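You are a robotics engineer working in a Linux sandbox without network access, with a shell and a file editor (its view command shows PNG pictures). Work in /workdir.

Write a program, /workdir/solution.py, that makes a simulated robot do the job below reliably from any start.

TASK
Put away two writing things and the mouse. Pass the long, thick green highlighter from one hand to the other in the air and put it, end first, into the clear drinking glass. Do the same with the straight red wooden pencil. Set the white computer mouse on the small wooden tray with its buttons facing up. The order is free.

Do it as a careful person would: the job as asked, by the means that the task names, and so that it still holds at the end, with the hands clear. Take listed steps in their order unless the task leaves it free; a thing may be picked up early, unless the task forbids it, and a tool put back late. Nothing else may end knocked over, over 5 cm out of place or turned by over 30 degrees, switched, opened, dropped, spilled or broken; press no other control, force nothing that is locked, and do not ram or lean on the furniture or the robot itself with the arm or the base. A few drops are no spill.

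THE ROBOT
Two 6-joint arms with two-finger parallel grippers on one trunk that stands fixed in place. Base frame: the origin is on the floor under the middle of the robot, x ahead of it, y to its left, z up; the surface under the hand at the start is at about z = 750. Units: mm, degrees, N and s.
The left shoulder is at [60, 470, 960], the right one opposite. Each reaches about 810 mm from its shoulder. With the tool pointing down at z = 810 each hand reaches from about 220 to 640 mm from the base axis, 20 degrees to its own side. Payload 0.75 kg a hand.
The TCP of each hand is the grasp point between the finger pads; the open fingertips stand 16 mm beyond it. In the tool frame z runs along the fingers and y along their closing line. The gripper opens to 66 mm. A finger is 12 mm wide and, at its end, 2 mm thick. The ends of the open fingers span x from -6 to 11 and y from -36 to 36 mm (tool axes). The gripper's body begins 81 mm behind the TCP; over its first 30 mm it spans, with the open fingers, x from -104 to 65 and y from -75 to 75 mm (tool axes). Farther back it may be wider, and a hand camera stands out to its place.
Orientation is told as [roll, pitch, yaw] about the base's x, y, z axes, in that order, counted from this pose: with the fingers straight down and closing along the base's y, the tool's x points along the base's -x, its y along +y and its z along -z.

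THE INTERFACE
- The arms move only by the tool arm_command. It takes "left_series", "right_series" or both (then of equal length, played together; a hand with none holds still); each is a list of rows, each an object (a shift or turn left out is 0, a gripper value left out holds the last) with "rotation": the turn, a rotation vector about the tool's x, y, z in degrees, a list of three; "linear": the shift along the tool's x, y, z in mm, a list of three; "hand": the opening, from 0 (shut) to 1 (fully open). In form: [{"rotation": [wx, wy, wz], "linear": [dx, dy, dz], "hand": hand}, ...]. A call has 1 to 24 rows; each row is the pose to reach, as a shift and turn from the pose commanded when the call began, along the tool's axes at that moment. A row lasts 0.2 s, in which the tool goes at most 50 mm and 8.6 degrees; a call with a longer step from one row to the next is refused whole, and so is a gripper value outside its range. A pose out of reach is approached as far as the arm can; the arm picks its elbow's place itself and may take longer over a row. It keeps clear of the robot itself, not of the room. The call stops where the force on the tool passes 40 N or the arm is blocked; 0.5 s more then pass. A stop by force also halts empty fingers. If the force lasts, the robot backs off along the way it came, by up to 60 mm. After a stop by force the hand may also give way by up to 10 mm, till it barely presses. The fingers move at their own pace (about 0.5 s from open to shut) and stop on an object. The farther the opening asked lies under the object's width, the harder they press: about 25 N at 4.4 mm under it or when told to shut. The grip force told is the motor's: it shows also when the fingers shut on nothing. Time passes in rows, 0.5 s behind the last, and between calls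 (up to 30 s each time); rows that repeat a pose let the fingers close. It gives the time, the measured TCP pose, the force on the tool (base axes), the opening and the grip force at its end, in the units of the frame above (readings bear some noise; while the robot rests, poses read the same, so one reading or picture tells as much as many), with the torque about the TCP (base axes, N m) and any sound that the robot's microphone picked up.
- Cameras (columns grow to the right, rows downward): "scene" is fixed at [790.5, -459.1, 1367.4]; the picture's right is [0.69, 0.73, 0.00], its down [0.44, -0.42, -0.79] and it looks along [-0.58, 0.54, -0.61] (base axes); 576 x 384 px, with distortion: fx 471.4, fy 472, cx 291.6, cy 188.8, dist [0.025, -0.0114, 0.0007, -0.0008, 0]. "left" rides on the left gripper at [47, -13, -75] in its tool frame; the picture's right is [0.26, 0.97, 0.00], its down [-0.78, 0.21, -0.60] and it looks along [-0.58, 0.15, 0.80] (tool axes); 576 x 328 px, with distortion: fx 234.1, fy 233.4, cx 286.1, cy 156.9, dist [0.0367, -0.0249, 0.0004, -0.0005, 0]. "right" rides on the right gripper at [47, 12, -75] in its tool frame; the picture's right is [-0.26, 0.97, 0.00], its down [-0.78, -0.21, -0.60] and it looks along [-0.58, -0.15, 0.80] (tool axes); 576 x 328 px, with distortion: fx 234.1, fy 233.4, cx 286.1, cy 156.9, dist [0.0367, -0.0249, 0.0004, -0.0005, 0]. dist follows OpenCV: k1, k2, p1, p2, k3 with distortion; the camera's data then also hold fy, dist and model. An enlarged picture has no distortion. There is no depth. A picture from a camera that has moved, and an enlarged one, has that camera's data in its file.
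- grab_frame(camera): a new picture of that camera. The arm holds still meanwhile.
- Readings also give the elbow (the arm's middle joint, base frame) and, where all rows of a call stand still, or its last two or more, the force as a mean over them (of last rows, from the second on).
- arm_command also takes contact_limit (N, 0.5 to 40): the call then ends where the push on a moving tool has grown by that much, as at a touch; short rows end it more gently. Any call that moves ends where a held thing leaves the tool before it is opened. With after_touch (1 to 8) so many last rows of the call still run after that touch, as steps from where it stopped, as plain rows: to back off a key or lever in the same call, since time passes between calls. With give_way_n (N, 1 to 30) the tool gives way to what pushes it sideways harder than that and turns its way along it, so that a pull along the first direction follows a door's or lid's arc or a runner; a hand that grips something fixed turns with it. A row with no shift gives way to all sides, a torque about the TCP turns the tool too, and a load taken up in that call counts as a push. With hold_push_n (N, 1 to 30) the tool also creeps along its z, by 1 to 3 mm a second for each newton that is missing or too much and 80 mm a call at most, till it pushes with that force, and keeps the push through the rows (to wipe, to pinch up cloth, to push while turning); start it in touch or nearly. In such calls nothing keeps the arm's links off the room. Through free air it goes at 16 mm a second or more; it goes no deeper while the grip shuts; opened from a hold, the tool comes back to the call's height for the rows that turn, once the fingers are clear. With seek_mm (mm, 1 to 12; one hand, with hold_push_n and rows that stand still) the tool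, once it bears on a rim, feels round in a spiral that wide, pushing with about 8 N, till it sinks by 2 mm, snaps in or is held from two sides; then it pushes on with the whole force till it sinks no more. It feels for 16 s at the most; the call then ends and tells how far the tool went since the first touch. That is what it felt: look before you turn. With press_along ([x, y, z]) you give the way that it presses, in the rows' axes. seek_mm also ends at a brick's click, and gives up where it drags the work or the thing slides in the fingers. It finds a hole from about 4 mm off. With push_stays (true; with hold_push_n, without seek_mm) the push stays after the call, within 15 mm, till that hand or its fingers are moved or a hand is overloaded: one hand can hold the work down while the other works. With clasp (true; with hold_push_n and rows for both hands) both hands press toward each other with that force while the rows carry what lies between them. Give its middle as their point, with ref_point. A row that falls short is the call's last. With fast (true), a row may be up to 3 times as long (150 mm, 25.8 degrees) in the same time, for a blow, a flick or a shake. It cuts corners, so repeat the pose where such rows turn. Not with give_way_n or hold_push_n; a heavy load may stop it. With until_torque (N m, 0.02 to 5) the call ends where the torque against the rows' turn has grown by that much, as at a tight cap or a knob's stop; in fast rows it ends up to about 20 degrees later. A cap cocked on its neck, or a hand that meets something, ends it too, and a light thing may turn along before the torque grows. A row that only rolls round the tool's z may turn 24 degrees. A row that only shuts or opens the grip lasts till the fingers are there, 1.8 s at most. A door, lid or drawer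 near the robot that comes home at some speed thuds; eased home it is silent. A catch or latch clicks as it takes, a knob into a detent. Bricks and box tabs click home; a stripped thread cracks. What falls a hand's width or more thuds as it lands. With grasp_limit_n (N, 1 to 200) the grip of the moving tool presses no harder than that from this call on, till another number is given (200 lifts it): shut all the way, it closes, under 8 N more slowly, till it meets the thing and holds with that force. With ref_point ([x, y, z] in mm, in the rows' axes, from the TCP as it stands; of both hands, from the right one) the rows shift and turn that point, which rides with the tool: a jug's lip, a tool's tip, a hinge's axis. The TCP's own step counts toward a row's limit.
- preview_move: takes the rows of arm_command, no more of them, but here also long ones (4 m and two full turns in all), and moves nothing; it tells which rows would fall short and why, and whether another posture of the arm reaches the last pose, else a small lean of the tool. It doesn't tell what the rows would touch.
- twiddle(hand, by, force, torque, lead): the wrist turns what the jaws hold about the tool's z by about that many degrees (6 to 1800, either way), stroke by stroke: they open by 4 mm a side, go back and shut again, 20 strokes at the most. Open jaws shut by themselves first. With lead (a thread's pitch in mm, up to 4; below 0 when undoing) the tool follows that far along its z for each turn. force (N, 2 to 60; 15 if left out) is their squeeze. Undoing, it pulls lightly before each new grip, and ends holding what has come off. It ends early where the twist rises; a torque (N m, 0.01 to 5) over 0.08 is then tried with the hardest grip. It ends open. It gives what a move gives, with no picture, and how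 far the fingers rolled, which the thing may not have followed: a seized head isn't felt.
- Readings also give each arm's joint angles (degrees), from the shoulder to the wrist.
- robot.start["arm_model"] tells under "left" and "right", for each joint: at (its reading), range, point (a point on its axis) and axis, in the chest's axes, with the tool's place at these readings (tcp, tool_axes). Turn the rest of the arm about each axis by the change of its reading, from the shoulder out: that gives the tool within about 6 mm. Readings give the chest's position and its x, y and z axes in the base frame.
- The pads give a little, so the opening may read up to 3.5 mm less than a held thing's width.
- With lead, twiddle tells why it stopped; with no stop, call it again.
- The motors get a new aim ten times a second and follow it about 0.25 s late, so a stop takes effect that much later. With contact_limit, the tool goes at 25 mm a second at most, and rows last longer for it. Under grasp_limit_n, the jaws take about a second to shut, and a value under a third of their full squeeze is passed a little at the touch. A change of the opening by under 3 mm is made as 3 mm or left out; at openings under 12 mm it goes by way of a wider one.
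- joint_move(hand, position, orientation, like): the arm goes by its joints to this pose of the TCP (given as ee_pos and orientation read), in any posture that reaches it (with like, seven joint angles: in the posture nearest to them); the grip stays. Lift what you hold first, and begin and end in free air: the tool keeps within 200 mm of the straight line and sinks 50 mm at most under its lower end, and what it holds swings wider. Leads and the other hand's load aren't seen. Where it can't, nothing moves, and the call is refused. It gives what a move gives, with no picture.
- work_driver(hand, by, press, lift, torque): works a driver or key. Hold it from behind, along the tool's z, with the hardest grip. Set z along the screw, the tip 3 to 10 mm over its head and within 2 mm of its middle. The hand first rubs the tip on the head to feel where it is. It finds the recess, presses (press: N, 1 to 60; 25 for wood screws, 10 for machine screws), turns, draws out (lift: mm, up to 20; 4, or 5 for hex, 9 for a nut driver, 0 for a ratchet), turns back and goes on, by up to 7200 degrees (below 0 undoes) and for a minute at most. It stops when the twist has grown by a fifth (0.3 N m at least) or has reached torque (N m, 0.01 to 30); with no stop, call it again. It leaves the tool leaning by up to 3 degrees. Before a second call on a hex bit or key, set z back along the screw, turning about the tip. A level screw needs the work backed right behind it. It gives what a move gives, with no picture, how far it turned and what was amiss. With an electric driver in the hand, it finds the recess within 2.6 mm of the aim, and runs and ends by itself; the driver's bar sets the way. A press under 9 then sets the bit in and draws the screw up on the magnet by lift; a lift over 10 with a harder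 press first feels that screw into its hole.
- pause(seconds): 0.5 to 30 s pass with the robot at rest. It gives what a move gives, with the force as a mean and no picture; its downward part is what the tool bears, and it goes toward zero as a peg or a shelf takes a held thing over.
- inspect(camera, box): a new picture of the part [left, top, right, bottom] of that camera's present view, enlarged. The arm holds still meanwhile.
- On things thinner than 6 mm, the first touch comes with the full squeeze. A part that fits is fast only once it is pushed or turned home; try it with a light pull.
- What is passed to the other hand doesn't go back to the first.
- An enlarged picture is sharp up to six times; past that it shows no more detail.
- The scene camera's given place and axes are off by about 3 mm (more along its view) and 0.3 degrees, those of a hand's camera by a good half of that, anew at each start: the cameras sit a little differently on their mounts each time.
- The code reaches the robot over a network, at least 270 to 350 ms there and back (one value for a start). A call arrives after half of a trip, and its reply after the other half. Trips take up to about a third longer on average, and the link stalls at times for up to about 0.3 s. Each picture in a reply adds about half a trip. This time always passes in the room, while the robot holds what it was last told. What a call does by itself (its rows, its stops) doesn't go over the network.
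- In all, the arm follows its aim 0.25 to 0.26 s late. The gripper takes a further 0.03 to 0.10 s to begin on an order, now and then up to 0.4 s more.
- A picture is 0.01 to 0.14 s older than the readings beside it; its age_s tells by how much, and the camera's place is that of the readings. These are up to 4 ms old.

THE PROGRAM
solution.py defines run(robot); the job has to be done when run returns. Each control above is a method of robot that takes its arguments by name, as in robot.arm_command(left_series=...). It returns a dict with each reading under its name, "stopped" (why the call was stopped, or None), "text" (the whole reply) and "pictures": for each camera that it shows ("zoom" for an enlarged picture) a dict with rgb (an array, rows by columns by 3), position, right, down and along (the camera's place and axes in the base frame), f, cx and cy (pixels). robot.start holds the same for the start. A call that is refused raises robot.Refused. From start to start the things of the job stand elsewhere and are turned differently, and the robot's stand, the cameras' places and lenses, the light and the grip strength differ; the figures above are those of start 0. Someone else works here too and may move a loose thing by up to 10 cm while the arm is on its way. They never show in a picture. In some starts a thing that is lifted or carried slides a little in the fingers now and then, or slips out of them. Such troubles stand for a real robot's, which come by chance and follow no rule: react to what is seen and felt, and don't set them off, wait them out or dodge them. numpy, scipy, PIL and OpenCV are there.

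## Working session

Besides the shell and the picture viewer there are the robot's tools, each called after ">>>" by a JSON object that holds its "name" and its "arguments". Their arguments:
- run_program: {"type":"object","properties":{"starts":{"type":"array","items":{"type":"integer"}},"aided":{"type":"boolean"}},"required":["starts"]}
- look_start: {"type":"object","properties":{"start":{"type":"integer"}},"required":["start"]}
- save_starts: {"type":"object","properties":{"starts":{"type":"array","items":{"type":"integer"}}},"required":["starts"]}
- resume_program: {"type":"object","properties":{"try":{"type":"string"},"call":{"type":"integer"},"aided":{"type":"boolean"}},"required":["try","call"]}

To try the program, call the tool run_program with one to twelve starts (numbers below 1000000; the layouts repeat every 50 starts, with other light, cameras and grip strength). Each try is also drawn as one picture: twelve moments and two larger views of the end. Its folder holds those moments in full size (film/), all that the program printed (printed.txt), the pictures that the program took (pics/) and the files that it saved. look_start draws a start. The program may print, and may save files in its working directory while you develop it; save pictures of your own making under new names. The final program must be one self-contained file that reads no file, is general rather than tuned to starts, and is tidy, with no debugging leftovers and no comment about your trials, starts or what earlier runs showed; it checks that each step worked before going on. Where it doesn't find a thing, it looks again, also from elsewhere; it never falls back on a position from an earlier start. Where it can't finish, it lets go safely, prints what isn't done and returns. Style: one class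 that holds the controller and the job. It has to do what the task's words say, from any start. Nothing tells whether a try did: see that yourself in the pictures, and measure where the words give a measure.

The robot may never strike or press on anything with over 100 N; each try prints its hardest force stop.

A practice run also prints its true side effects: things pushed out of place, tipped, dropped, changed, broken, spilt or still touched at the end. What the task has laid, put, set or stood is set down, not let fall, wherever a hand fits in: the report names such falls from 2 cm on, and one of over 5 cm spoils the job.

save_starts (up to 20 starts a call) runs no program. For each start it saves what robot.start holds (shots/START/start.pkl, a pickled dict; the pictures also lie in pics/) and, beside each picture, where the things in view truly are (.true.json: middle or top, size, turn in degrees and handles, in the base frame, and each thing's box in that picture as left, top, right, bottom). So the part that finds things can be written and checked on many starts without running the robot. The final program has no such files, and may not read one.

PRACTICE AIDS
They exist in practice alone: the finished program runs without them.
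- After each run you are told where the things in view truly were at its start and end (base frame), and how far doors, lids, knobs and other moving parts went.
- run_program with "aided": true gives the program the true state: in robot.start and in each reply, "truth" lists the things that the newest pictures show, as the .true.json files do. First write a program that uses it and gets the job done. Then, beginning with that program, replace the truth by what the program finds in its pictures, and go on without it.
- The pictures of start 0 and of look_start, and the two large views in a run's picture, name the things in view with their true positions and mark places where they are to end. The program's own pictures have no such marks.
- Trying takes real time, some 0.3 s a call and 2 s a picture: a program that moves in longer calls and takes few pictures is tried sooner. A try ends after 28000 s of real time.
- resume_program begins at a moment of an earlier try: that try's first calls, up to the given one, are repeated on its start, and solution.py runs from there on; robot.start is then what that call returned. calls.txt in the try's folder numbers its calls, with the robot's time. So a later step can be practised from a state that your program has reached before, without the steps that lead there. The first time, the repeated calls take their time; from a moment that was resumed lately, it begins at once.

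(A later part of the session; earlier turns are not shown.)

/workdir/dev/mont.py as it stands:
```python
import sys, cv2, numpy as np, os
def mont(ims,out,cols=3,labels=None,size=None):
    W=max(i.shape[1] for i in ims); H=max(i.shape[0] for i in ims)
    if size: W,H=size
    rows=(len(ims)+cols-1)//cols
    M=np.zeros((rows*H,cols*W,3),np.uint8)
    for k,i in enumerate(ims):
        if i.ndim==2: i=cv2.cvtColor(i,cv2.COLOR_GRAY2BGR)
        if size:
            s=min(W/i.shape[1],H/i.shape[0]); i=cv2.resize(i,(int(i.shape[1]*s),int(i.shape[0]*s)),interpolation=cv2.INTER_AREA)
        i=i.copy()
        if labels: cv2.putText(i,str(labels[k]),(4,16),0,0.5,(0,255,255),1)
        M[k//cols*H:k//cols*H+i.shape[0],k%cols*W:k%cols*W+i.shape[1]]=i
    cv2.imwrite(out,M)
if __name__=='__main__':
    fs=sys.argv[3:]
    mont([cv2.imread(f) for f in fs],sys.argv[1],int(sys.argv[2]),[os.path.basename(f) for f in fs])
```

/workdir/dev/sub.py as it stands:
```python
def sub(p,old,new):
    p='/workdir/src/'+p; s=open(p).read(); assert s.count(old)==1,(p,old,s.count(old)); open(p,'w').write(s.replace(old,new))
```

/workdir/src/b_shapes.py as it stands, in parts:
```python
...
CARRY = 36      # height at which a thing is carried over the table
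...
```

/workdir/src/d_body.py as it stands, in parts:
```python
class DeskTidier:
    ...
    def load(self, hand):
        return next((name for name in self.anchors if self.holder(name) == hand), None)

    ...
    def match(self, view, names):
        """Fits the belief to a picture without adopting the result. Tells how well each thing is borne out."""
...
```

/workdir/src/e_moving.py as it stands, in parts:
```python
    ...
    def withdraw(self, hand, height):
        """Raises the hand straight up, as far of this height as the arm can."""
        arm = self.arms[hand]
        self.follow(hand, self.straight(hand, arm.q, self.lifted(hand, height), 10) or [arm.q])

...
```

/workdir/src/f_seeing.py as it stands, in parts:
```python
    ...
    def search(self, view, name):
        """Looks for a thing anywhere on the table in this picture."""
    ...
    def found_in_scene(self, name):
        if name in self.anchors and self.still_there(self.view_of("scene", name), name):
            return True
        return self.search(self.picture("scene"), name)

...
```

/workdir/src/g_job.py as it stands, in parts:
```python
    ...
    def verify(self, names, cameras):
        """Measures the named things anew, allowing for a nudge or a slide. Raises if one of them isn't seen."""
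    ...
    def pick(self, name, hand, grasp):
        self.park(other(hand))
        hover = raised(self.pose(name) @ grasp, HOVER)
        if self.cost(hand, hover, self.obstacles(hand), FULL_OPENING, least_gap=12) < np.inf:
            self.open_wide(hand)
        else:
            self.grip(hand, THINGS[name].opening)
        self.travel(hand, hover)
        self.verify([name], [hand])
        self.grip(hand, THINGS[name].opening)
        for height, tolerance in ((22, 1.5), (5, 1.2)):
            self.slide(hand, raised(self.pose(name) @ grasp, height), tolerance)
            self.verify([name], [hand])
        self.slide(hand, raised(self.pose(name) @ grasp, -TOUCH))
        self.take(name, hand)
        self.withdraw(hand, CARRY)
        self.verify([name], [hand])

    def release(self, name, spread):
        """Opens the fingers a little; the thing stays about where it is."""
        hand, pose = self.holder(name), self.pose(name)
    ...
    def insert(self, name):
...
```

View /workdir/runs/033_start401/film.png

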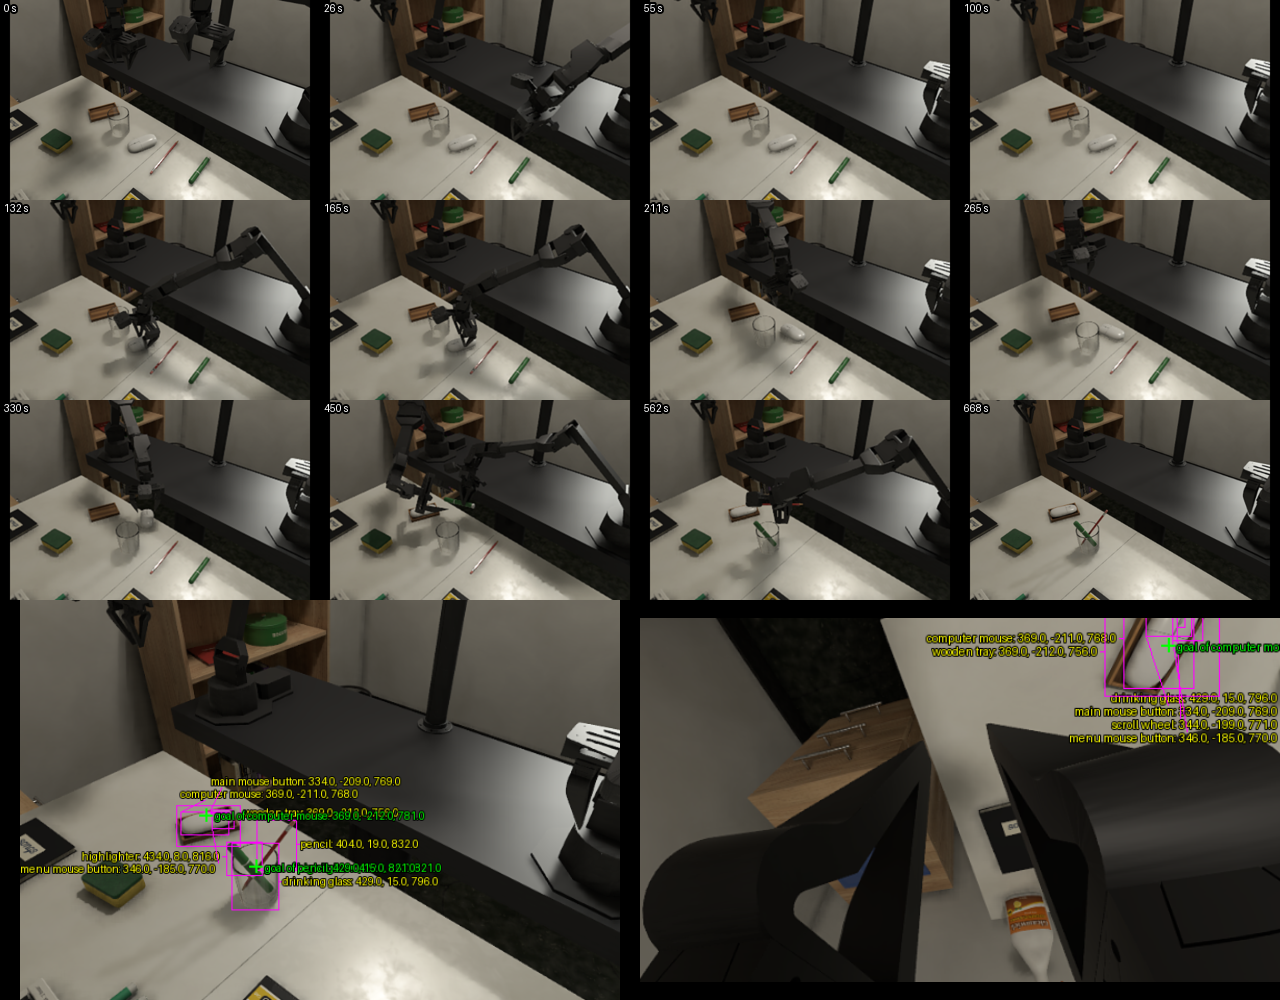

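```bash
cd /workdir; python3 - <<'EOF'
import glob,re,numpy as np
n=0
for f in sorted(glob.glob('runs/0[1-3]*/dbg.txt')):
    L=open(f).read().split('\n'); n+=1
    pos={}
    for i,l in enumerate(L):
        m=re.match(r'\[(\d+) (\d+)s\]   adopt (\w+) (\w+) True  \[.*array\(\[ *([-\d.]+), *([-\d.]+)',l)
        if m:
            p=np.array([float(m[5]),float(m[6])]); k=m[3]
            if k in pos and k in ('glass','tray') and np.linalg.norm(p-pos[k])>20:
                prev=[x for x in L[:i] if 'DONE' in x and 'find' not in x and 'plan' not in x][-2:]
                print(f[5:18],k,m[1],pos[k],p,[x[:45] for x in prev])
            pos[k]=p
print(n)
EOF
grep -n "glas" runs/033_start401/dbg.txt | sed -n 8,40p | cut -c1-170
```

```text
030_start317/ glass 316 [ 482. -186.] [ 741.4 -239.7] ["[263 551s] DONE recover ['pencil'] cpu 0", "[294 601s] DONE recover ['pencil'] cpu 0"]
030_start317/ glass 339 [ 741.4 -239.7] [702.8 259.1] ["[263 551s] DONE recover ['pencil'] cpu 0", "[294 601s] DONE recover ['pencil'] cpu 0"]
030_start317/ glass 356 [702.8 259.1] [ 744.2 -240.3] ["[263 551s] DONE recover ['pencil'] cpu 0", "[294 601s] DONE recover ['pencil'] cpu 0"]
030_start317/ glass 378 [ 739.2 -235.3] [688.7 249.2] ["[263 551s] DONE recover ['pencil'] cpu 0", "[294 601s] DONE recover ['pencil'] cpu 0"]
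030_start317/ glass 388 [688.7 249.2] [740.1 205.6] ["[263 551s] DONE recover ['pencil'] cpu 0", "[294 601s] DONE recover ['pencil'] cpu 0"]
030_start322/ glass 228 [562.5 -30.4] [696.6 -21. ] ["[175 354s] DONE hand_over ['pencil'] cpu 3", "[206 412s] DONE recover ['pencil'] cpu 0"]
030_start322/ glass 493 [709.9  -7.2] [692.6 135.7] ["[358 714s] DONE recover ['pencil'] cpu 0", "[427 848s] DONE recover ['pencil'] cpu 0"]
030_start322/ glass 589 [692.6 135.7] [695.5 -32.8] ["[504 1004s] DONE recover ['pencil'] cpu 0", "[575 1145s] DONE recover ['pencil'] cpu 0"]
030_start322/ glass 610 [695.5 -32.8] [682.4 190.2] ["[504 1004s] DONE recover ['pencil'] cpu 0", "[575 1145s] DONE recover ['pencil'] cpu 0"]
030_start325/ glass 214 [ 487.7 -134.8] [ 518.4 -154.3] ["[170 345s] DONE hand_over ['pencil'] cpu 3", "[211 444s] DONE recover ['pencil'] cpu 0"]
030_start326/ glass 164 [ 523.2 -126.4] [ 587.9 -373.7] ["[114 230s] DONE hand_over ['highlighter'] cpu", "[131 267s] DONE recover ['highlighter'] cpu 0"]
030_start326/ glass 240 [ 587.9 -373.7] [723.5 -35.8] ["[131 267s] DONE recover ['highlighter'] cpu 0", "[178 349s] DONE recover ['highlighter'] cpu 0"]
030_start326/ glass 282 [723.5 -35.8] [689.2 152. ] ["[178 349s] DONE recover ['highlighter'] cpu 0", "[252 488s] DONE recover ['highlighter'] cpu 0"]
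030_start326/ glass 341 [689.2 152. ] [705.1 -71.6] ["[252 488s] DONE recover ['highlighter'] cpu 0", "[327 642s] DONE recover ['highlighter'] cpu 0"]
030_start326/ glass 374 [705.1 -71.6] [718.5 -52.8] ["[252 488s] DONE recover ['highlighter'] cpu 0", "[327 642s] DONE recover ['highlighter'] cpu 0"]
030_start326/ glass 530 [704.3 -43.9] [689.1 151.5] ["[486 969s] DONE recover ['highlighter'] cpu 0", "[493 991s] DONE set_aside ['highlighter'] cpu"]
030_start326/ glass 570 [689.1 151.5] [723.6 -34.5] ["[486 969s] DONE recover ['highlighter'] cpu 0", "[493 991s] DONE set_aside ['highlighter'] cpu"]
030_start326/ glass 627 [723.6 -34.5] [689.2 151.8] ["[493 991s] DONE set_aside ['highlighter'] cpu", "[590 1224s] DONE recover ['pencil'] cpu 0"]
030_start326/ glass 668 [689.2 151.8] [724.2 -33.2] ["[493 991s] DONE set_aside ['highlighter'] cpu", "[590 1224s] DONE recover ['pencil'] cpu 0"]
030_start326/ glass 700 [724.2 -33.2] [706.3 -72.1] ["[590 1224s] DONE recover ['pencil'] cpu 0", "[687 1455s] DONE recover ['pencil'] cpu 0"]
030_start326/ glass 727 [706.3 -72.1] [711.1 -52.2] ["[590 1224s] DONE recover ['pencil'] cpu 0", "[687 1455s] DONE recover ['pencil'] cpu 0"]
030_start326/ glass 800 [711.1 -52.2] [695.7 445.5] ["[687 1455s] DONE recover ['pencil'] cpu 0", "[783 1678s] DONE recover ['pencil'] cpu 0"]
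030_start326/ glass 812 [695.7 445.5] [712.8 -63.3] ["[687 1455s] DONE recover ['pencil'] cpu 0", "[783 1678s] DONE recover ['pencil'] cpu 0"]
030_start326/ glass 827 [712.8 -63.3] [682.7   6.5] ["[687 1455s] DONE recover ['pencil'] cpu 0", "[783 1678s] DONE recover ['pencil'] cpu 0"]
030_start326/ glass 914 [682.7   6.5] [716.3 -32.9] ["[783 1678s] DONE recover ['pencil'] cpu 0", "[884 1914s] DONE recover ['pencil'] cpu 0"]
030_start326/ glass 958 [716.3 -32.9] [684.6  17.4] ["[783 1678s] DONE recover ['pencil'] cpu 0", "[884 1914s] DONE recover ['pencil'] cpu 0"]
030_start326/ glass 976 [684.6  17.4] [695.1  -6.9] ["[783 1678s] DONE recover ['pencil'] cpu 0", "[884 1914s] DONE recover ['pencil'] cpu 0"]
030_start326/ glass 1004 [695.1  -6.9] [716.4 -47.5] ["[884 1914s] DONE recover ['pencil'] cpu 0", "[987 2163s] DONE recover ['pencil'] cpu 0"]
030_start326/ glass 1161 [708.9 -51.5] [694.3  -7.7] ["[987 2163s] DONE recover ['pencil'] cpu 0", "[1079 2378s] DONE recover ['pencil'] cpu 0"]
030_start326/ glass 1246 [694.3  -7.7] [722.4 -33.4] ["[1079 2378s] DONE recover ['pencil'] cpu 0", "[1172 2596s] DONE recover ['pencil'] cpu 0"]
030_start326/ glass 1282 [722.4 -33.4] [740.4 162.7] ["[1172 2596s] DONE recover ['pencil'] cpu 0", "[1266 2821s] DONE recover ['highlighter'] cpu"]
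030_start326/ glass 1305 [740.4 162.7] [688.7 152.4] ["[1172 2596s] DONE recover ['pencil'] cpu 0", "[1266 2821s] DONE recover ['highlighter'] cpu"]
030_start326/ glass 1387 [688.7 152.4] [697.7   0.9] ["[1266 2821s] DONE recover ['highlighter'] cpu", "[1359 3044s] DONE recover ['highlighter'] cpu"]
030_start326/ glass 1511 [683.6   7.4] [700.6 -48. ] ["[1359 3044s] DONE recover ['highlighter'] cpu", "[1458 3284s] DONE recover ['highlighter'] cpu"]
030_start326/ glass 1528 [700.6 -48. ] [685.2  18.5] ["[1359 3044s] DONE recover ['highlighter'] cpu", "[1458 3284s] DONE recover ['highlighter'] cpu"]
030_start326/ glass 1537 [685.2  18.5] [721.9 -32.3] ["[1359 3044s] DONE recover ['highlighter'] cpu", "[1458 3284s] DONE recover ['highlighter'] cpu"]
030_start326/ glass 1552 [721.9 -32.3] [695.4  -7.1] ["[1359 3044s] DONE recover ['highlighter'] cpu", "[1458 3284s] DONE recover ['highlighter'] cpu"]
030_start326/ glass 1576 [695.4  -7.1] [703.4 -72.2] ["[1458 3284s] DONE recover ['highlighter'] cpu", "[1563 3534s] DONE recover ['highlighter'] cpu"]
030_start326/ glass 1588 [703.4 -72.2] [741.5 162.3] ["[1458 3284s] DONE recover ['highlighter'] cpu", "[1563 3534s] DONE recover ['highlighter'] cpu"]
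030_start326/ glass 1610 [741.5 162.3] [707.9 -50.3] ["[1458 3284s] DONE recover ['highlighter'] cpu", "[1563 3534s] DONE recover ['highlighter'] cpu"]
030_start326/ glass 1682 [707.9 -50.3] [693.4 445.9] ["[1563 3534s] DONE recover ['highlighter'] cpu", "[1667 3782s] DONE recover ['highlighter'] cpu"]
030_start326/ glass 1704 [693.4 445.9] [683.9   6.4] ["[1563 3534s] DONE recover ['highlighter'] cpu", "[1667 3782s] DONE recover ['highlighter'] cpu"]
030_start326/ glass 1713 [683.9   6.4] [708. -51.] ["[1563 3534s] DONE recover ['highlighter'] cpu", "[1667 3782s] DONE recover ['highlighter'] cpu"]
030_start326/ glass 1731 [708. -51.] [683.8 436.9] ["[1563 3534s] DONE recover ['highlighter'] cpu", "[1667 3782s] DONE recover ['highlighter'] cpu"]
030_start326/ glass 1739 [683.8 436.9] [720.2 -54.8] ["[1563 3534s] DONE recover ['highlighter'] cpu", "[1667 3782s] DONE recover ['highlighter'] cpu"]
030_start326/ glass 1765 [720.2 -54.8] [721.6 -31.5] ["[1563 3534s] DONE recover ['highlighter'] cpu", "[1667 3782s] DONE recover ['highlighter'] cpu"]
030_start326/ glass 1818 [721.6 -31.5] [687.9 152.8] ["[1667 3782s] DONE recover ['highlighter'] cpu", "[1785 4060s] DONE recover ['highlighter'] cpu"]
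030_start326/ glass 1838 [687.9 152.8] [717.8 -54.2] ["[1667 3782s] DONE recover ['highlighter'] cpu", "[1785 4060s] DONE recover ['highlighter'] cpu"]
030_start326/ glass 1957 [692.4 -50.8] [720.3 -33.2] ["[1785 4060s] DONE recover ['highlighter'] cpu", "[1878 4272s] DONE recover ['highlighter'] cpu"]
030_start326/ glass 2011 [720.3 -33.2] [708.8 -50.7] ["[1878 4272s] DONE recover ['highlighter'] cpu", "[1976 4505s] DONE recover ['pencil'] cpu 0"]
030_start326/ glass 2052 [708.8 -50.7] [720.5 -33. ] ["[1878 4272s] DONE recover ['highlighter'] cpu", "[1976 4505s] DONE recover ['pencil'] cpu 0"]
030_start326/ glass 2088 [720.5 -33. ] [739.6 163.8] ["[1976 4505s] DONE recover ['pencil'] cpu 0", "[2072 4732s] DONE recover ['pencil'] cpu 0"]
030_start326/ glass 2109 [739.6 163.8] [684.2   7. ] ["[1976 4505s] DONE recover ['pencil'] cpu 0", "[2072 4732s] DONE recover ['pencil'] cpu 0"]
030_start326/ glass 2118 [684.2   7. ] [688.3 152.8] ["[1976 4505s] DONE recover ['pencil'] cpu 0", "[2072 4732s] DONE recover ['pencil'] cpu 0"]
030_start326/ glass 2136 [688.3 152.8] [696.8 441.6] ["[1976 4505s] DONE recover ['pencil'] cpu 0", "[2072 4732s] DONE recover ['pencil'] cpu 0"]
030_start326/ glass 2164 [696.8 441.6] [720.8 -32.7] ["[1976 4505s] DONE recover ['pencil'] cpu 0", "[2072 4732s] DONE recover ['pencil'] cpu 0"]
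030_start326/ glass 2235 [720.8 -32.7] [688.7 444.4] ["[2072 4732s] DONE recover ['pencil'] cpu 0", "[2184 4996s] DONE recover ['pencil'] cpu 0"]
030_start326/ glass 2259 [688.7 444.4] [705.8 -18.9] ["[2072 4732s] DONE recover ['pencil'] cpu 0", "[2184 4996s] DONE recover ['pencil'] cpu 0"]
030_start326/ glass 2302 [695.4  -6. ] [568.9 454.9] ["[2184 4996s] DONE recover ['pencil'] cpu 0", "[2284 5229s] DONE recover ['pencil'] cpu 0"]
030_start326/ glass 2319 [568.9 454.9] [713.6 -30.9] ["[2184 4996s] DONE recover ['pencil'] cpu 0", "[2284 5229s] DONE recover ['pencil'] cpu 0"]
030_start326/ glass 2328 [713.6 -30.9] [684.3   7.3] ["[2184 4996s] DONE recover ['pencil'] cpu 0", "[2284 5229s] DONE recover ['pencil'] cpu 0"]
030_start326/ glass 2351 [684.3   7.3] [716.1 -52.5] ["[2184 4996s] DONE recover ['pencil'] cpu 0", "[2284 5229s] DONE recover ['pencil'] cpu 0"]
030_start326/ glass 2416 [716.1 -52.5] [698.6   1.6] ["[2284 5229s] DONE recover ['pencil'] cpu 0", "[2392 5477s] DONE recover ['pencil'] cpu 0"]
030_start326/ glass 2450 [698.6   1.6] [648.7 340.1] ["[2284 5229s] DONE recover ['pencil'] cpu 0", "[2392 5477s] DONE recover ['pencil'] cpu 0"]
030_start326/ glass 2474 [648.7 340.1] [721.2 -33.2] ["[2284 5229s] DONE recover ['pencil'] cpu 0", "[2392 5477s] DONE recover ['pencil'] cpu 0"]
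030_start326/ glass 2526 [721.2 -33.2] [684.7   7.4] ["[2392 5477s] DONE recover ['pencil'] cpu 0", "[2493 5714s] DONE recover ['pencil'] cpu 0"]
030_start326/ glass 2535 [684.7   7.4] [706.5 -49.9] ["[2392 5477s] DONE recover ['pencil'] cpu 0", "[2493 5714s] DONE recover ['pencil'] cpu 0"]
030_start326/ glass 2574 [706.5 -49.9] [718.8 -31.5] ["[2392 5477s] DONE recover ['pencil'] cpu 0", "[2493 5714s] DONE recover ['pencil'] cpu 0"]
031_start326/ glass 100 [ 523.2 -126.4] [ 573.8 -145.8] ["[86 177s] DONE hand_over ['highlighter'] cpu ", "[97 210s] DONE recover ['highlighter'] cpu 0"]
033_start401/ glass 186 [391.7 -73. ] [431.7  14.8] ["[183 382s] DONE check_home ['mouse', 'right']", '[183 382s] DONE put_mouse [] cpu 4']
151
28:[35 89s]   see right sur 1 glas 1.00[-0.6 -0.6  0.1] mous 0.95[-0.8 -0.6  0.2] penc 0.87[-1.  -0.6  0.3] righ 0.91 tray 1.00[-0.4 -0.6  0. ]
30:[37 94s]   see right sur 3 glas 1.00[ 0.1 -0.3 -0.3] mous 0.84[ 0.1 -0.1 -0.5] righ 1.00 tray 1.00[ 0.1 -0.4  0. ]
36:[41 100s]   see scene sur 0 glas 1.00[-0.  0. -0.] mous 0.98[ 0.  -0.1  0. ] penc 0.81[-0. -0. -0.] tray 0.96[ 0. -0.  0.]
38:[42 100s]   see scene sur 0 glas 0.87[ 0. -0.  0.] tray 0.97[ 0.1 -0.1  0. ]
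40:[43 100s]   see scene sur 0 glas 0.88[ 0.1  0.  -0. ] mous 0.95[ 0. -0.  0.] tray 0.97[-0. -0.  0.]
41:[43 100s] DONE find ['glass'] cpu 0
42:[43 100s] CAL [(array([-1.2, -0.6,  0.4,  2.6, -0.1,  1.7]), array([-2.4, -0.9, -0.3])), (array([ 0.1, -0.4,  0.3, -0.2, -0.8, -1.2]), array([-0.7,  0.5,  1.1]))] {'hi
43:[44 100s]   see scene sur 0 glas 0.88[0. 0. 0.] tray 0.97[ 0.   0.1 -0. ]
45:[45 100s]   see scene sur 0 glas 1.00[-0.  0. -0.] mous 0.97[-0.  -0.1  0. ] penc 0.81[-0. -0. -0.] tray 0.94[-0. -0.  0.]
66:[66 148s]   see scene sur 0 glas 0.87[-0.  -0.1  0. ] tray 0.98[-0. -0. -0.]
68:[67 148s]   see scene sur 4 glas 1.00[-0.2  0.1 -0. ] mous 0.96[ 6.6 -0.6  0. ] penc 0.81[-0.2  0.  -0. ] tray 0.94[-0.2  0.   0. ]
90:[90 196s]   see scene sur 0 glas 0.87[ 0. -0.  0.] tray 0.98[ 0.  0. -0.]
92:[91 196s]   see scene sur 0 glas 0.70[ 0.1 -0.  -0. ] mous 0.96[-1.9 -0.2 -0. ] penc 0.91[0. 0. 0.] tray 0.95[ 0.1  0.1 -0. ]
117:[118 256s]   see scene sur 0 glas 0.01 REJ tray 1.00[-0.2 -0.1  0. ]
119:[119 256s]   see scene sur 4 glas 0.00 REJ mous 1.00[ 1.1 -4.9 -0. ] penc 0.92[-0.   0.1 -0. ] tray 1.00[-0.   0.1 -0. ]
144:[148 318s]   see scene sur 4 glas 0.01 REJ mous 0.14 REJ tray 1.00[ 0. -0.  0.]
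146:[149 318s]   see scene sur 11 glas 0.01 REJ mous 0.39[ 5.6 22.6 -0. ] tray 1.00[-0.2 -0.2  0. ]
166:[172 361s]   see scene sur 3 glas 0.01 REJ mous 1.00[ 0.9 -0.5 -1. ] tray 1.00[-0.2 -0.   0. ]
171:[179 372s]   see scene sur 2 glas 0.01 REJ mous 1.00[ 0.5 -0.4 -0.9] tray 1.00[-0.3  0.   0. ]
179:[184 382s]   see scene sur 4 glas 0.02 REJ mous 1.00[-0.1  0.6 -0.6] tray 1.00[-0.2  0.5  0. ]
180:[186 382s]   adopt glass scene True  [432.  14. 750.] sup 1.00 (array([431.7,  14.8, 750. ]), [1.0, 0.01, -0.0])
181:[186 382s] DONE find ['glass'] cpu 1
203:[210 428s]   see left sur 1 glas 0.96[0.8 0.1 0.1] high 0.92[-0.1 -0.   0. ]
205:[210 428s]   see scene sur 3 glas 0.97[-0.1 -0.1  0. ] high 0.98[-0.5 -0.4  0.5] mous 1.00[-0.   0.2 -0.1] tray 1.00[ 0.   0.1 -0. ]
210:[214 438s]   see left sur 1 glas 0.96[0.1 0.3 0.2] high 0.93[-0.1  0.   0.3]
215:[217 443s]   see left sur 1 glas 0.89[0.1 0.1 0.1] high 0.96[-0.3  0.1  0. ]
220:[220 446s]   see left sur 1 glas 0.74[0.  0.  0.1] high 0.96[-0.5  0.2 -0.1]
227:[228 461s]   see left sur 6 glas 1.00[-1.4 -1.1  0.1] high 0.97[ 0.4 -0.3 -0.1] mous 1.00[-0.9 -1.7 -0.4]
236:[239 492s]   see left sur 6 glas 1.00[-0.3 -0.1  0.2] high 0.99[ 2.6 -0.6 -1.5] mous 1.00[-0.3  0.7  0.5] tray 1.00[-0.3  0.7  0.6]
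238:[239 492s]   see scene sur 13 glas 1.00[ 0.   0.3 -0. ] high 0.99[ 0.8 -0.1 -0.4] mous 1.00[-0.2  0.  -0. ] tray 1.00[-0.2 -0.  -0. ]
243:[244 499s]   see left sur 1 glas 1.00[-0.2 -0.1  0.1] high 0.99[-0.2 -0.1 -0.2] mous 1.00[-0.1  0.  -0. ] tray 1.00[-0.1  0.   0.1]
245:[244 499s]   see scene sur 2 glas 1.00[-0.1  0.2 -0. ] high 1.00[ 0.2  0.  -0.1] mous 1.00[-0. -0. -0.] tray 1.00[-0. -0.  0.]
250:[249 507s]   see left sur 1 glas 1.00[-0.   0.1  0.1] high 0.98[ 1.9  0.  -1.6] mous 1.00[-0.   0.1  0.1] tray 1.00[-0.   0.1  0.1]
```

```bash
cd /workdir; sed -n 86,104p runs/033_start401/dbg.txt | cut -c1-230; ls runs/033_start401/film runs/033_start401/fit_09* runs/033_start401/fit_10*; sed -n 88,102p runs/033_start401/calls.txt | cut -c1-160
```

```text
[86 189s] slide left [325.1  34.5 766.6] miss [-1.7  0.9  1.5] [-0.2  0.1  0.1] q [ 58  41  87   5  44 -40] w 56.8 F [0.2, -0.7, 11.0] cpu 0.0
[88 192s] grip left 60.8 -> 60.8 0.1
[89 196s] DONE set_aside ['mouse'] cpu 1
[89 196s] DONE put_mouse [] cpu 2
[90 196s]   see scene sur 0 glas 0.87[ 0. -0.  0.] tray 0.98[ 0.  0. -0.]
[90 196s] DONE find ['tray'] cpu 0
[91 196s]   see scene sur 0 glas 0.70[ 0.1 -0.  -0. ] mous 0.96[-1.9 -0.2 -0. ] penc 0.91[0. 0. 0.] tray 0.95[ 0.1  0.1 -0. ]
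[91 196s] DONE find ['mouse'] cpu 0
[91 196s] DONE plan_grasp ['mouse'] cpu 0
[93 205s] travel left [ 300.1  470.2 1080. ] miss [-0.2  1.4  2.9] [-0.2 -0.3  0. ] q [  1 -22 108  -3  94  -2] w 60.8 F [0.6, -1.1, -9.3] cpu 0.1
[96 213s] travel right [323.3  36.8 811. ] miss [ 0.8  1.5 -2. ] [-0.1  0.  -0.5] q [ 63  56  48   0  77 -26] w 66.0 F [-13.0, -24.8, 2.0] cpu 0.2
[97 213s]   see right sur 2 high 0.99[-0.  -0.9 -0.7] mous 0.91[-1.4 -1.1 -0.9] penc 1.00[-0.1 -0.9 -0.8]
[98 216s] grip right 66 -> 66.0 0.0
[101 222s] slide right [323.8  38.4 788. ] miss [ 0.5 -0.8 -0.9] [ 0.1  0.  -0.1] q [ 62  58  49   0  74 -25] w 66.0 F [-6.8, -16.1, -3.3] cpu 0.0
[102 222s]   see right sur 1 high 0.99[ 0.3 -0.  -0.1] mous 0.91[ 0.1 -0.3 -0.4] penc 1.00[ 0.3 -0.1 -0.3]
[105 228s] slide right [324.   38.6 771. ] miss [ 0.6  0.2 -0.4] [0.  0.1 0.1] q [ 63  59  48   0  73 -25] w 66.0 F [-12.8, -26.3, 3.2] cpu 0.0
[106 228s]   see right sur 1 high 1.00[ 0.3 -0.1  0.2] mous 0.90[ 0.4  0.1 -0.2] penc 1.00[ 0.4 -0.1  0. ]
[107 231s] slide right [323.9  38.6 763.5] miss [0.7 1.2 5. ] [ 0.2 -0.2  0.3] q [ 63  60  49   0  73 -25] w 66.0 F [-2.3, -4.4, 12.7] cpu 0.0
[109 235s] grip right 0 -> 56.8 33.1
runs/033_start401/fit_090.jpg
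runs/033_start401/fit_091.jpg
runs/033_start401/fit_097.jpg
runs/033_start401/fit_102.jpg
runs/033_start401/fit_106.jpg

runs/033_start401/film:
00_0s.png
01_26s.png
02_55s.png
03_100s.png
04_132s.png
05_165s.png
06_211s.png
07_265s.png
08_330s.png
09_450s.png
10_562s.png
11_668s.png
88 192.5 s arm_command
89 195.6 s arm_command
90 196.0 s inspect
91 196.7 s inspect
92 202.1 s arm_command
93 204.8 s arm_command
94 205.8 s joint_move
95 210.8 s arm_command
96 213.3 s arm_command
97 213.7 s grab_frame
98 215.6 s arm_command
99 217.8 s arm_command
100 219.8 s arm_command
101 221.6 s arm_command
102 222.0 s grab_frame
```

```bash
cd /workdir; python3 dev/mont.py /tmp/m.png 2 runs/033_start401/film/05_165s.png runs/033_start401/film/06_211s.png; python3 - <<'EOF'
import pickle,numpy as np
L=pickle.load(open('runs/033_start401/log.pkl','rb'))
for i in range(91,97):
    k,kw,r=L[i]; print(i,k,r['time'],r['right_ee_pos'],r['right_ft_force'],r['left_ee_pos'],r.get('stopped'),[l for l in r['text'].split('\n') if 'sound' in l or 'heard' in l])
EOF
```

```text
Traceback (most recent call last):
  File "<stdin>", line 4, in <module>
KeyError: 'time'
```

View /tmp/m.png

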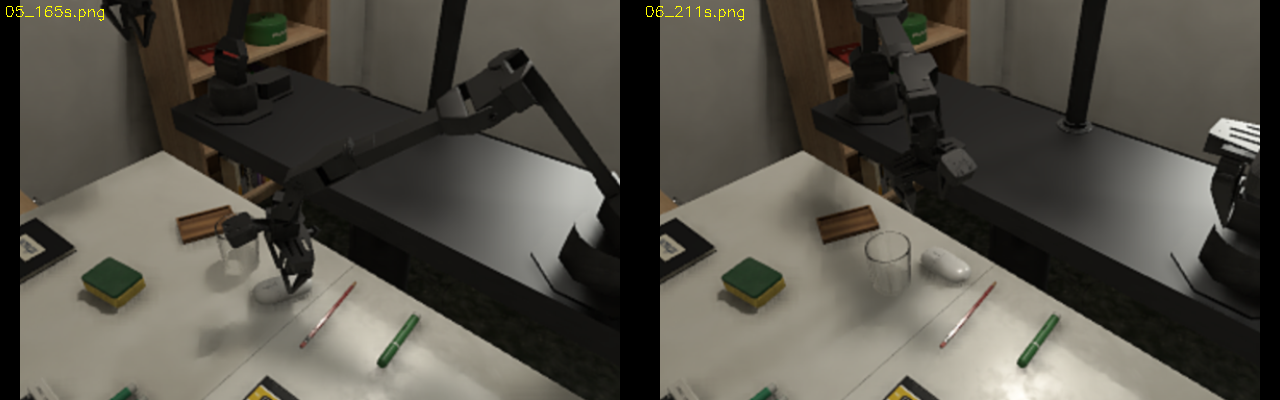

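```bash
cd /workdir; grep -h "adopt glass" runs/030_start3{17,22,26}/dbg.txt | awk '{print $4,$5,$6}' | sort | uniq -c; grep -h "adopt glass scene True" runs/030_start3{17,22,26}/dbg.txt | cut -c1-120 | head; sed -n 225,262p runs/033_start413/dbg.txt | cut -c1-200
```

```text
   2477 glass left False
     63 glass left True
    644 glass right False
     14 glass right True
    268 glass scene False
      3 glass scene True
[8 4s]   adopt glass scene True  [ 484. -186.  750.] sup 0.95 (array([ 482., -186.,  750.]), [1.0, -0.01, 0.0])
[8 4s]   adopt glass scene True  [562. -30. 750.] sup 1.00 (array([562.5, -30.4, 750. ]), [1.0, 0.0, -0.0])
[8 4s]   adopt glass scene True  [ 522. -126.  750.] sup 0.97 (array([ 523.2, -126.4,  750. ]), [1.0, -0.02, -0.0])
[205 413s]   see scene sur 0 
[205 413s]   see right sur 0 high 1.00[-0.3  0.2  0.2]
[205 413s]      held high [33.1 -0.3 40.1] ang 45.1 
[206 419s] slide right [452.2  -1.7 880. ] miss [-0.1  0.8 -0.7] [-0.5  0.2  0.3] q [ 63  45  76 -72  57 113] w 14.4 F [-7.7, -12.2, 4.8] cpu 0.0
[209 419s]   see left sur 1 glas 0.88[ 0.1 -0.4 -0.2] high 0.91[-0.4  0.1 -0.7] mous 1.00[-0.1 -0.2 -0.1] tray 0.84[-0.1 -0.2 -0.1]
[209 419s]      held high [32.3 -0.2 40.1] ang 44.9 
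[209 419s]   see scene sur 0 
[209 419s]   see right sur 0 high 0.96[ 0.5 -0.   0.3]
[209 419s]      held high [32.8 -0.2 40.4] ang 45.1 
[210 423s] slide right [455.5  -1.2 868.6] miss [ 1.  -0.2 -0.9] [0.1 0.2 0.5] q [ 63  47  75 -72  58 114] w 14.4 F [-9.2, -15.6, 3.7] cpu 0.0
[211 424s] grip right 31 -> 30.4 0.1
[212 427s] slide right [407.4  -1.3 892. ] miss [-1.2 -1.6 -2.2] [-0.   0.2  0.2] q [ 68  41  82 -70  61 116] w 30.4 F [8.0, 15.7, -8.4] cpu 0.0
[213 427s]   see left sur 1 glas 0.73[-0.   0.1 -0.2] mous 1.00[-0.1 -0.2 -0.2] tray 0.95[-0.1 -0.2 -0.2]
[213 427s]   adopt highlighter left True HOME [494.5  -1.3 818.7] sup 0.00 (array([470.3,  -1.4, 818. ]), [0.46, 0.01, -0.89])
[213 427s] DONE check_home ['highlighter', 'left'] cpu 1
[213 427s] DONE insert ['highlighter'] cpu 4
[214 427s]   see scene sur 0 
[216 427s]   adopt glass scene False  [444. -38. 750.] sup 0.00 
[217 427s]   adopt glass scene False  [ 384. -194.  750.] sup 0.00 
[218 427s]   adopt glass scene False  [ 218. -186.  750.] sup 0.00 
[219 427s]   adopt glass scene False  [492.  78. 750.] sup 0.00 
[221 440s] travel left [ 300.2  470.1 1080.1] miss [ 1.3 -1.3  2.2] [-0.  -0.3 -0.1] q [  0 -23 109   2  94   2] w 65.5 F [2.7, -2.4, -8.2] cpu 0.1
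[223 449s] travel right [ 300.2 -469.9 1080.1] miss [ 0.1 -0.2  2. ] [-0.2 -0.3 -0.1] q [ -3 -23 109   7  95   0] w 30.4 F [3.2, 1.4, -7.0] cpu 0.1
[224 449s]   see scene sur 3 glas 0.97[ 0.1 -1.6 -0. ] high 0.75[-0.6 -2.9 -1.7] mous 0.97[ 0.  0. -0.] tray 1.00[0. 0. 0.]
[224 449s] DONE find ['glass'] cpu 1
[225 449s]   see scene sur 1 penc 0.45 REJ
[227 449s]   adopt pencil scene False  [538. 336. 754.] sup 0.23 
[228 449s]   adopt pencil scene False  [548. 378. 754.] sup 0.52 
[229 449s]   adopt pencil scene False  [528. 290. 754.] sup 0.20 
[230 449s]   adopt pencil scene False  [532. 446. 754.] sup 0.27 
[231 449s]   see scene sur 0 penc 0.45 REJ
[233 449s]   adopt pencil scene False  [538. 336. 754.] sup 0.24 
[234 449s]   adopt pencil scene False  [548. 378. 754.] sup 0.52 
[235 449s]   adopt pencil scene False  [528. 290. 754.] sup 0.19 
[236 449s]   adopt pencil scene False  [532. 446. 754.] sup 0.28 
[238 461s] travel left [309.2 292.1 999.8] miss [ 2.1 -0.7  2.6] [-0.4 -0.6  0.4] q [ 35 -11 113   2  74  -1] w 65.5 F [-9.5, 8.1, -2.8] cpu 0.0
[239 461s]   see left sur 0 glas 0.50 REJ high 0.90[ 0.1  0.6 -0.2] penc 0.77[0.6 0.6 0. ]
[239 461s] DONE find ['pencil'] cpu 3
```

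```bash
cd /workdir; python3 - <<'EOF'
import sys; sys.path.insert(0,'dev')
from sub import sub
sub('g_job.py','''        self.withdraw(hand, CARRY)
        self.verify([name], [hand])

    def release''','''        self.withdraw(hand, CARRY)
        self.verify([name], [hand])
        self.found_in_scene("glass")  # it is tall enough to stand in the way, and may have been moved meanwhile

    def release''')
EOF
sed -n 270,345p runs/033_start413/dbg.txt | cut -c1-190; python3 dev/mont.py /tmp/m.png 3 runs/033_start413/fit_{251,252,253,254,259,260,263,264,267}.jpg 2>&1 | tail -1; ls runs/033_start413/fit_2[5-7]*
```

```text
[247 474s]   see left sur 0 penc 0.69[ 0.  -0.2 -0. ]
[248 476s] slide left [331.2 244.9 763.5] miss [ 0.  -0.7  2.8] [ 0.  -0.3  0.4] q [ 39  24 121   2  35  31] w 21.8 F [-0.9, 3.0, 13.6] cpu 0.0
[250 480s] grip left 0 -> 5.9 33.5
[250 480s]   attach pencil left [-21.2   0.   12.8] [-1.0, -0.0, 0.01]
[252 482s]   see left sur 0 penc 0.55 REJ
[254 484s]   !! verify [] the pencil has shifted in the fingers
[254 484s]   !! pick ['pencil', 'left'] the pencil has shifted in the fingers
[254 484s] DONE recover ['pencil'] cpu 0
[255 484s]   see scene sur 0 glas 0.97[ 0. -0. -0.] high 0.77[-0.  -0.1 -0.1] mous 0.97[ 0.  0. -0.] tray 1.00[-0.  0. -0.]
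[255 484s] DONE find ['glass'] cpu 0
[255 484s] DONE plan_meeting ['pencil'] cpu 5
[256 493s] grip right 66.0 -> 65.5 0.2
[258 500s] travel left [383.7  65.9 921.3] miss [-0.9 -1.9 -0.7] [ 0.2 -0.1  0.2] q [ 67  33  81 -47  71   4] w 5.5 F [-5.8, 15.6, -0.3] cpu 0.1
[260 500s]   !! verify [] the pencil has shifted in the fingers
[260 500s]   !! hand_over ['pencil'] the pencil has shifted in the fingers
[260 500s] DONE recover ['pencil'] cpu 0
[261 500s]   see scene sur 0 glas 0.97[ 0.  0. -0.] high 0.75[-0.  -0.1 -0. ] mous 0.95[ 0.  0. -0.] penc 0.74[0.  0.1 0.1] tray 1.00[ 0.  0. -0.]
[261 500s]      held penc [-29.2   0.6  12.1] ang 179.4 
[261 500s] DONE find ['glass'] cpu 0
[261 500s] DONE plan_meeting ['pencil'] cpu 1
[262 506s] travel left [381.5  76.3 923.1] miss [-1.3  0.8 -1.6] [ 0.4 -0.  -0.1] q [ 65  22  98 -51  52   8] w 5.5 F [6.1, -16.8, -4.4] cpu 0.0
[264 506s]   see left sur 0 penc 0.50 REJ
[264 506s]   see scene sur 3 glas 0.94[-0.  0. -0.] high 0.69[-0.1 -0.  -0. ] mous 0.88[-0.  0.  0.] penc 0.67[-0.   6.2 -0.5] tray 0.97[-0.  0. -0.]
[264 506s]      held penc [-23.1   0.4  12.4] ang 179.4 
[266 518s] travel right [419.2 -49.8 941.1] miss [ 0.7  0.2 -1. ] [ 0.1 -0.2 -0.3] q [ 29  44  64  67  86 127] w 65.5 F [-18.9, -9.9, 1.4] cpu 0.1
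[268 518s]   see right sur 11 high 0.89[ 0.1 -0.9  1.1] mous 0.94[-1.8 -0.6  0.3] penc 0.78[-4.8 -1.2 -1.8] tray 0.85[-1.7 -0.6  0.3]
[268 518s]      held penc [-27.3   0.3  11.7] ang 179.4 
[268 518s]   see left sur 0 penc 0.51 REJ
[269 523s] slide right [402.2 -29.8 927.7] miss [-0.6 -0.6  0.1] [-0.1 -0.1 -0.7] q [ 32  44  67  68  82 126] w 65.5 F [19.2, 10.7, -4.1] cpu 0.0
[271 523s]   see right sur 1 high 0.76[-0.1  0.1 -0.4] mous 1.00[-0.1 -0.  -0.3] penc 0.74[0.6 0.2 0.3] tray 0.84[-0.2  0.  -0.3]
[271 523s]      held penc [-26.3   0.3  11.7] ang 179.0 
[271 523s]   see left sur 0 penc 0.51 REJ
[272 527s] slide right [391.2 -13.4 917.5] miss [ 1.  -0.2 -0.9] [-0.3  0.1 -0. ] q [ 34  45  67  69  80 126] w 65.5 F [-12.6, -10.0, 2.7] cpu 0.0
[274 527s]   see right sur 1 high 0.93[-0.3 -0.3 -0. ] mous 0.99[-0.2 -0.4 -0.1] penc 0.76[ 0.  -0.2  0.3] tray 0.88[-0.2 -0.4 -0.1]
[274 527s]      held penc [-26.    0.3  11.8] ang 178.9 
[274 527s]   see left sur 0 penc 0.51 REJ
[277 534s] slide right [391.5 -12.9 918.2] miss [-0.5 -0.6  0.1] [-0.1 -0.3 -0. ] q [ 34  45  67  68  80 127] w 65.5 F [-16.1, -12.3, 1.9] cpu 0.0
[279 538s] grip right 0 -> 5.9 32.9
[279 538s]   attach pencil right [49.9  0.  45.3] [-0.71, -0.0, -0.7]
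[280 540s] grip left 45 -> 45.2 0.1
[281 543s] slide left [342.   79.1 965.9] miss [-0.8  1.6 -3.4] [0.5 0.2 0.4] q [ 69  16 100 -48  58   7] w 45.2 F [5.3, -12.2, -4.4] cpu 0.0
[283 543s]   see left sur 1 glas 0.72[-0.5  0.7 -0.3] high 0.96[-0.5  0.5 -0.3] penc 0.72[-0.   0.7 -0.2]
[283 543s]      held penc [50.2  0.1 45.2] ang -135.3 
[283 543s]   see right sur 1 high 0.87[0.2 0.1 0. ] penc 0.79[ 0.   0.7 -0.1]
[283 543s]      held penc [50.3  0.8 45.1] ang -135.3 
[285 552s] travel left [ 300.2  470.1 1080.1] miss [ 0.5 -0.1  2.1] [ 0.2 -0.3  0. ] q [ -1 -23 109   3  94   2] w 45.2 F [3.9, -1.1, -6.5] cpu 0.1
[285 552s] DONE hand_over ['pencil'] cpu 7
[287 560s] travel right [ 542.4  -59.9 1022.4] miss [-1.5 -1.3  0.4] [ 0.1  0.4 -0.1] q [ 43  33  56 -12  58  57] w 5.5 F [16.5, 15.0, 2.2] cpu 0.1
[288 562s] grip left 66.0 -> 65.9 0.1
[290 569s] travel left [466.1  99.6 916.8] miss [ 1.1 -1.2  1.5] [-0.1 -0.2  0.1] q [ 34  25  91  38  40 -59] w 65.9 F [-11.8, 8.8, 2.2] cpu 0.0
[293 569s]   see left sur 2 glas 0.52 REJ high 0.95[ 0.1 -0.8  0.1] mous 0.81[-0.  -0.9 -0.2] penc 0.78[ 3.2 -1.1  2.1] tray 1.00[-0.  -0.9 -0.2]
[293 569s]      held penc [53.   0.8 47.3] ang -135.5 
[293 569s]   see scene sur 1 glas 0.98[-0.4 -0.3 -0. ] penc 0.82[ 0.1 -0.6 -0.1]
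[293 569s]      held penc [52.9  0.1 47.3] ang -135.0 
[293 569s]   see right sur 0 penc 0.80[-0.1  0.1  0.1]
[293 569s]      held penc [52.7  0.3 47.4] ang -135.0 
[296 576s] slide right [ 539.7  -55.9 1006.4] miss [ 0.2 -0.5  1.1] [0.3 0.  0. ] q [ 43  34  58 -12  55  59] w 5.5 F [-1.6, -0.7, -4.7] cpu 0.0
[299 576s]   see left sur 0 glas 0.49 REJ high 0.94[ 0.1 -0.1  0. ] mous 0.81[ 0.  -0.1  0. ] penc 0.77[ 0.5 -0.   0.3] tray 1.00[ 0.  -0.1  0. ]
[299 576s]      held penc [53.1  0.3 47.8] ang -135.0 
[299 576s]   see scene sur 0 glas 0.88[0.3 0.  0. ] high 0.46 REJ penc 0.82[-0.  -0.1  0. ]
[299 576s]      held penc [53.1  0.2 47.8] ang -134.9 
[299 576s]   see right sur 0 penc 0.80[-0.1  0.   0. ]
[299 576s]      held penc [53.   0.2 47.8] ang -134.9 
[301 584s] slide right [525.6 -30.9 923.8] miss [ 0.5 -1.1 -1. ] [ 0.2  0.1 -0.2] q [ 46  39  66 -18  44  68] w 5.5 F [-13.3, -14.8, 1.7] cpu 0.0
[304 584s]   see left sur 1 glas 0.58 REJ high 0.72[-0.   0.  -0.1] mous 0.82[-0.  -0.  -0.1] penc 0.84[-1.  -0.7 -1. ] tray 1.00[-0.  -0.  -0.1]
[304 584s]      held penc [52.8  0.2 46.3] ang -136.2 
[304 584s]   see scene sur 2 glas 0.91[-0.   0.1  0. ] high 0.43 REJ penc 0.80[ 0.4 -0.6 -1.3]
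[304 584s]      held penc [53.1 -0.4 47.4] ang -135.9 
[304 584s]   see right sur 0 penc 0.82[ 0.1 -0.2  0. ]
[304 584s]      held penc [53.2 -0.6 47.4] ang -135.9 
[305 588s] slide right [522.8 -27.4 912.5] miss [ 9.9 -7.6  7. ] [ 0.  -1.4  0.3] q [ 46  39  67 -22  42  73] w 5.5 F [13.6, 7.3, 13.1] cpu 0.0
[306 590s] grip right 24 -> 24.6 0.0
[307 593s] slide right [489.2 -39.8 951.1] miss [-1.6 -1.5 -0.5] [ 0.1 -0.2  0.1] q [ 49  30  76 -22  43  75] w 24.6 F [15.4, 14.4, -2.5] cpu 0.0
[308 593s]   see left sur 0 glas 0.59 REJ high 0.80[ 0.  0. -0.] mous 0.84[-0.  0. -0.] tray 1.00[-0.  0. -0.]
[308 593s]   adopt pencil left True HOME [509.2  -3.2 835.2] sup 0.00 (array([503.2, -13.4, 831.5]), [-0.33, 0.48, -0.81])
[308 593s] DONE check_home ['pencil', 'left'] cpu 1
AttributeError: 'NoneType' object has no attribute 'shape'
runs/033_start413/fit_252.jpg
runs/033_start413/fit_254.jpg
runs/033_start413/fit_255.jpg
runs/033_start413/fit_260.jpg
runs/033_start413/fit_261.jpg
runs/033_start413/fit_264.jpg
runs/033_start413/fit_268.jpg
runs/033_start413/fit_271.jpg
runs/033_start413/fit_274.jpg
```

```bash
cd /workdir; python3 dev/mont.py /tmp/m.png 2 runs/033_start413/fit_{225,247,252,260}.jpg 2>&1 | tail -1
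```

```text
(no output)
```

View /tmp/m.png

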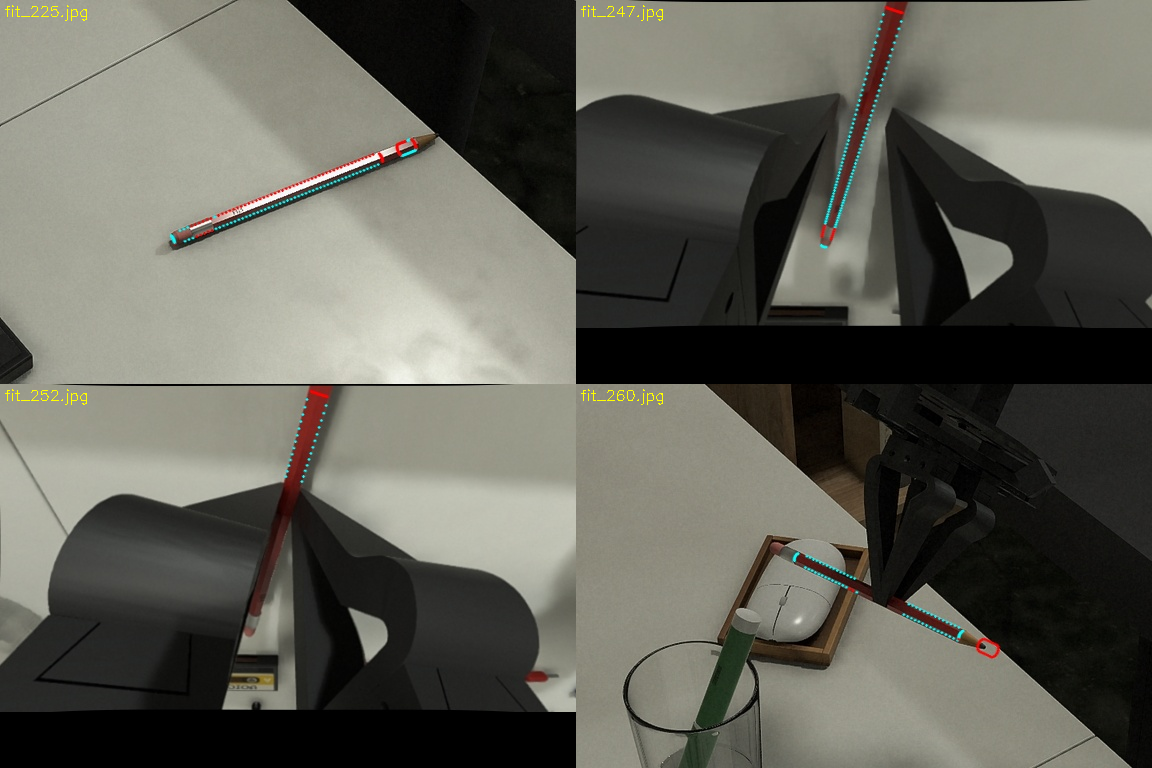

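```bash
cd /workdir; python3 - <<'EOF'
import glob,re,numpy as np
for key in ('penc','high','mous'):
  out=[]
  for f in sorted(glob.glob('runs/02[4-9]*/dbg.txt')+glob.glob('runs/03[23]*/dbg.txt')):
    L=open(f).read().split('\n'); sup=[]
    for i,l in enumerate(L):
        if '  attach '+key in l:
            sup=[float(m[1]) for x in L[max(0,i-9):i] for m in [re.search(r'see (?:left|right).* %s ([\d.]+)'%key,x)] if m]
            out.append((round(np.mean(sup),2),f[5:17])); break
  out.sort(); print(key,len(out),[(float(a),b) for a,b in out[:8]],np.median([o[0] for o in out]))
EOF
```

```text
penc 48 [(0.82, '028_start171'), (0.83, '029_start171'), (0.84, '028_start177'), (0.84, '028_start210'), (0.84, '032_start351'), (0.85, '029_start210'), (0.85, '029_start301'), (0.85, '033_start401')] 0.87
high 48 [(0.97, '029_start171'), (0.97, '029_start312'), (0.97, '029_start313'), (0.97, '032_start361'), (0.98, '028_start111'), (0.98, '028_start170'), (0.98, '028_start171'), (0.98, '028_start216')] 0.99
mous 64 [(0.85, '029_start309'), (0.87, '026_start115'), (0.87, '027_start115'), (0.87, '029_start308'), (0.87, '033_start422'), (0.88, '028_start228'), (0.88, '032_start365'), (0.88, '033_start409')] 0.92
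```

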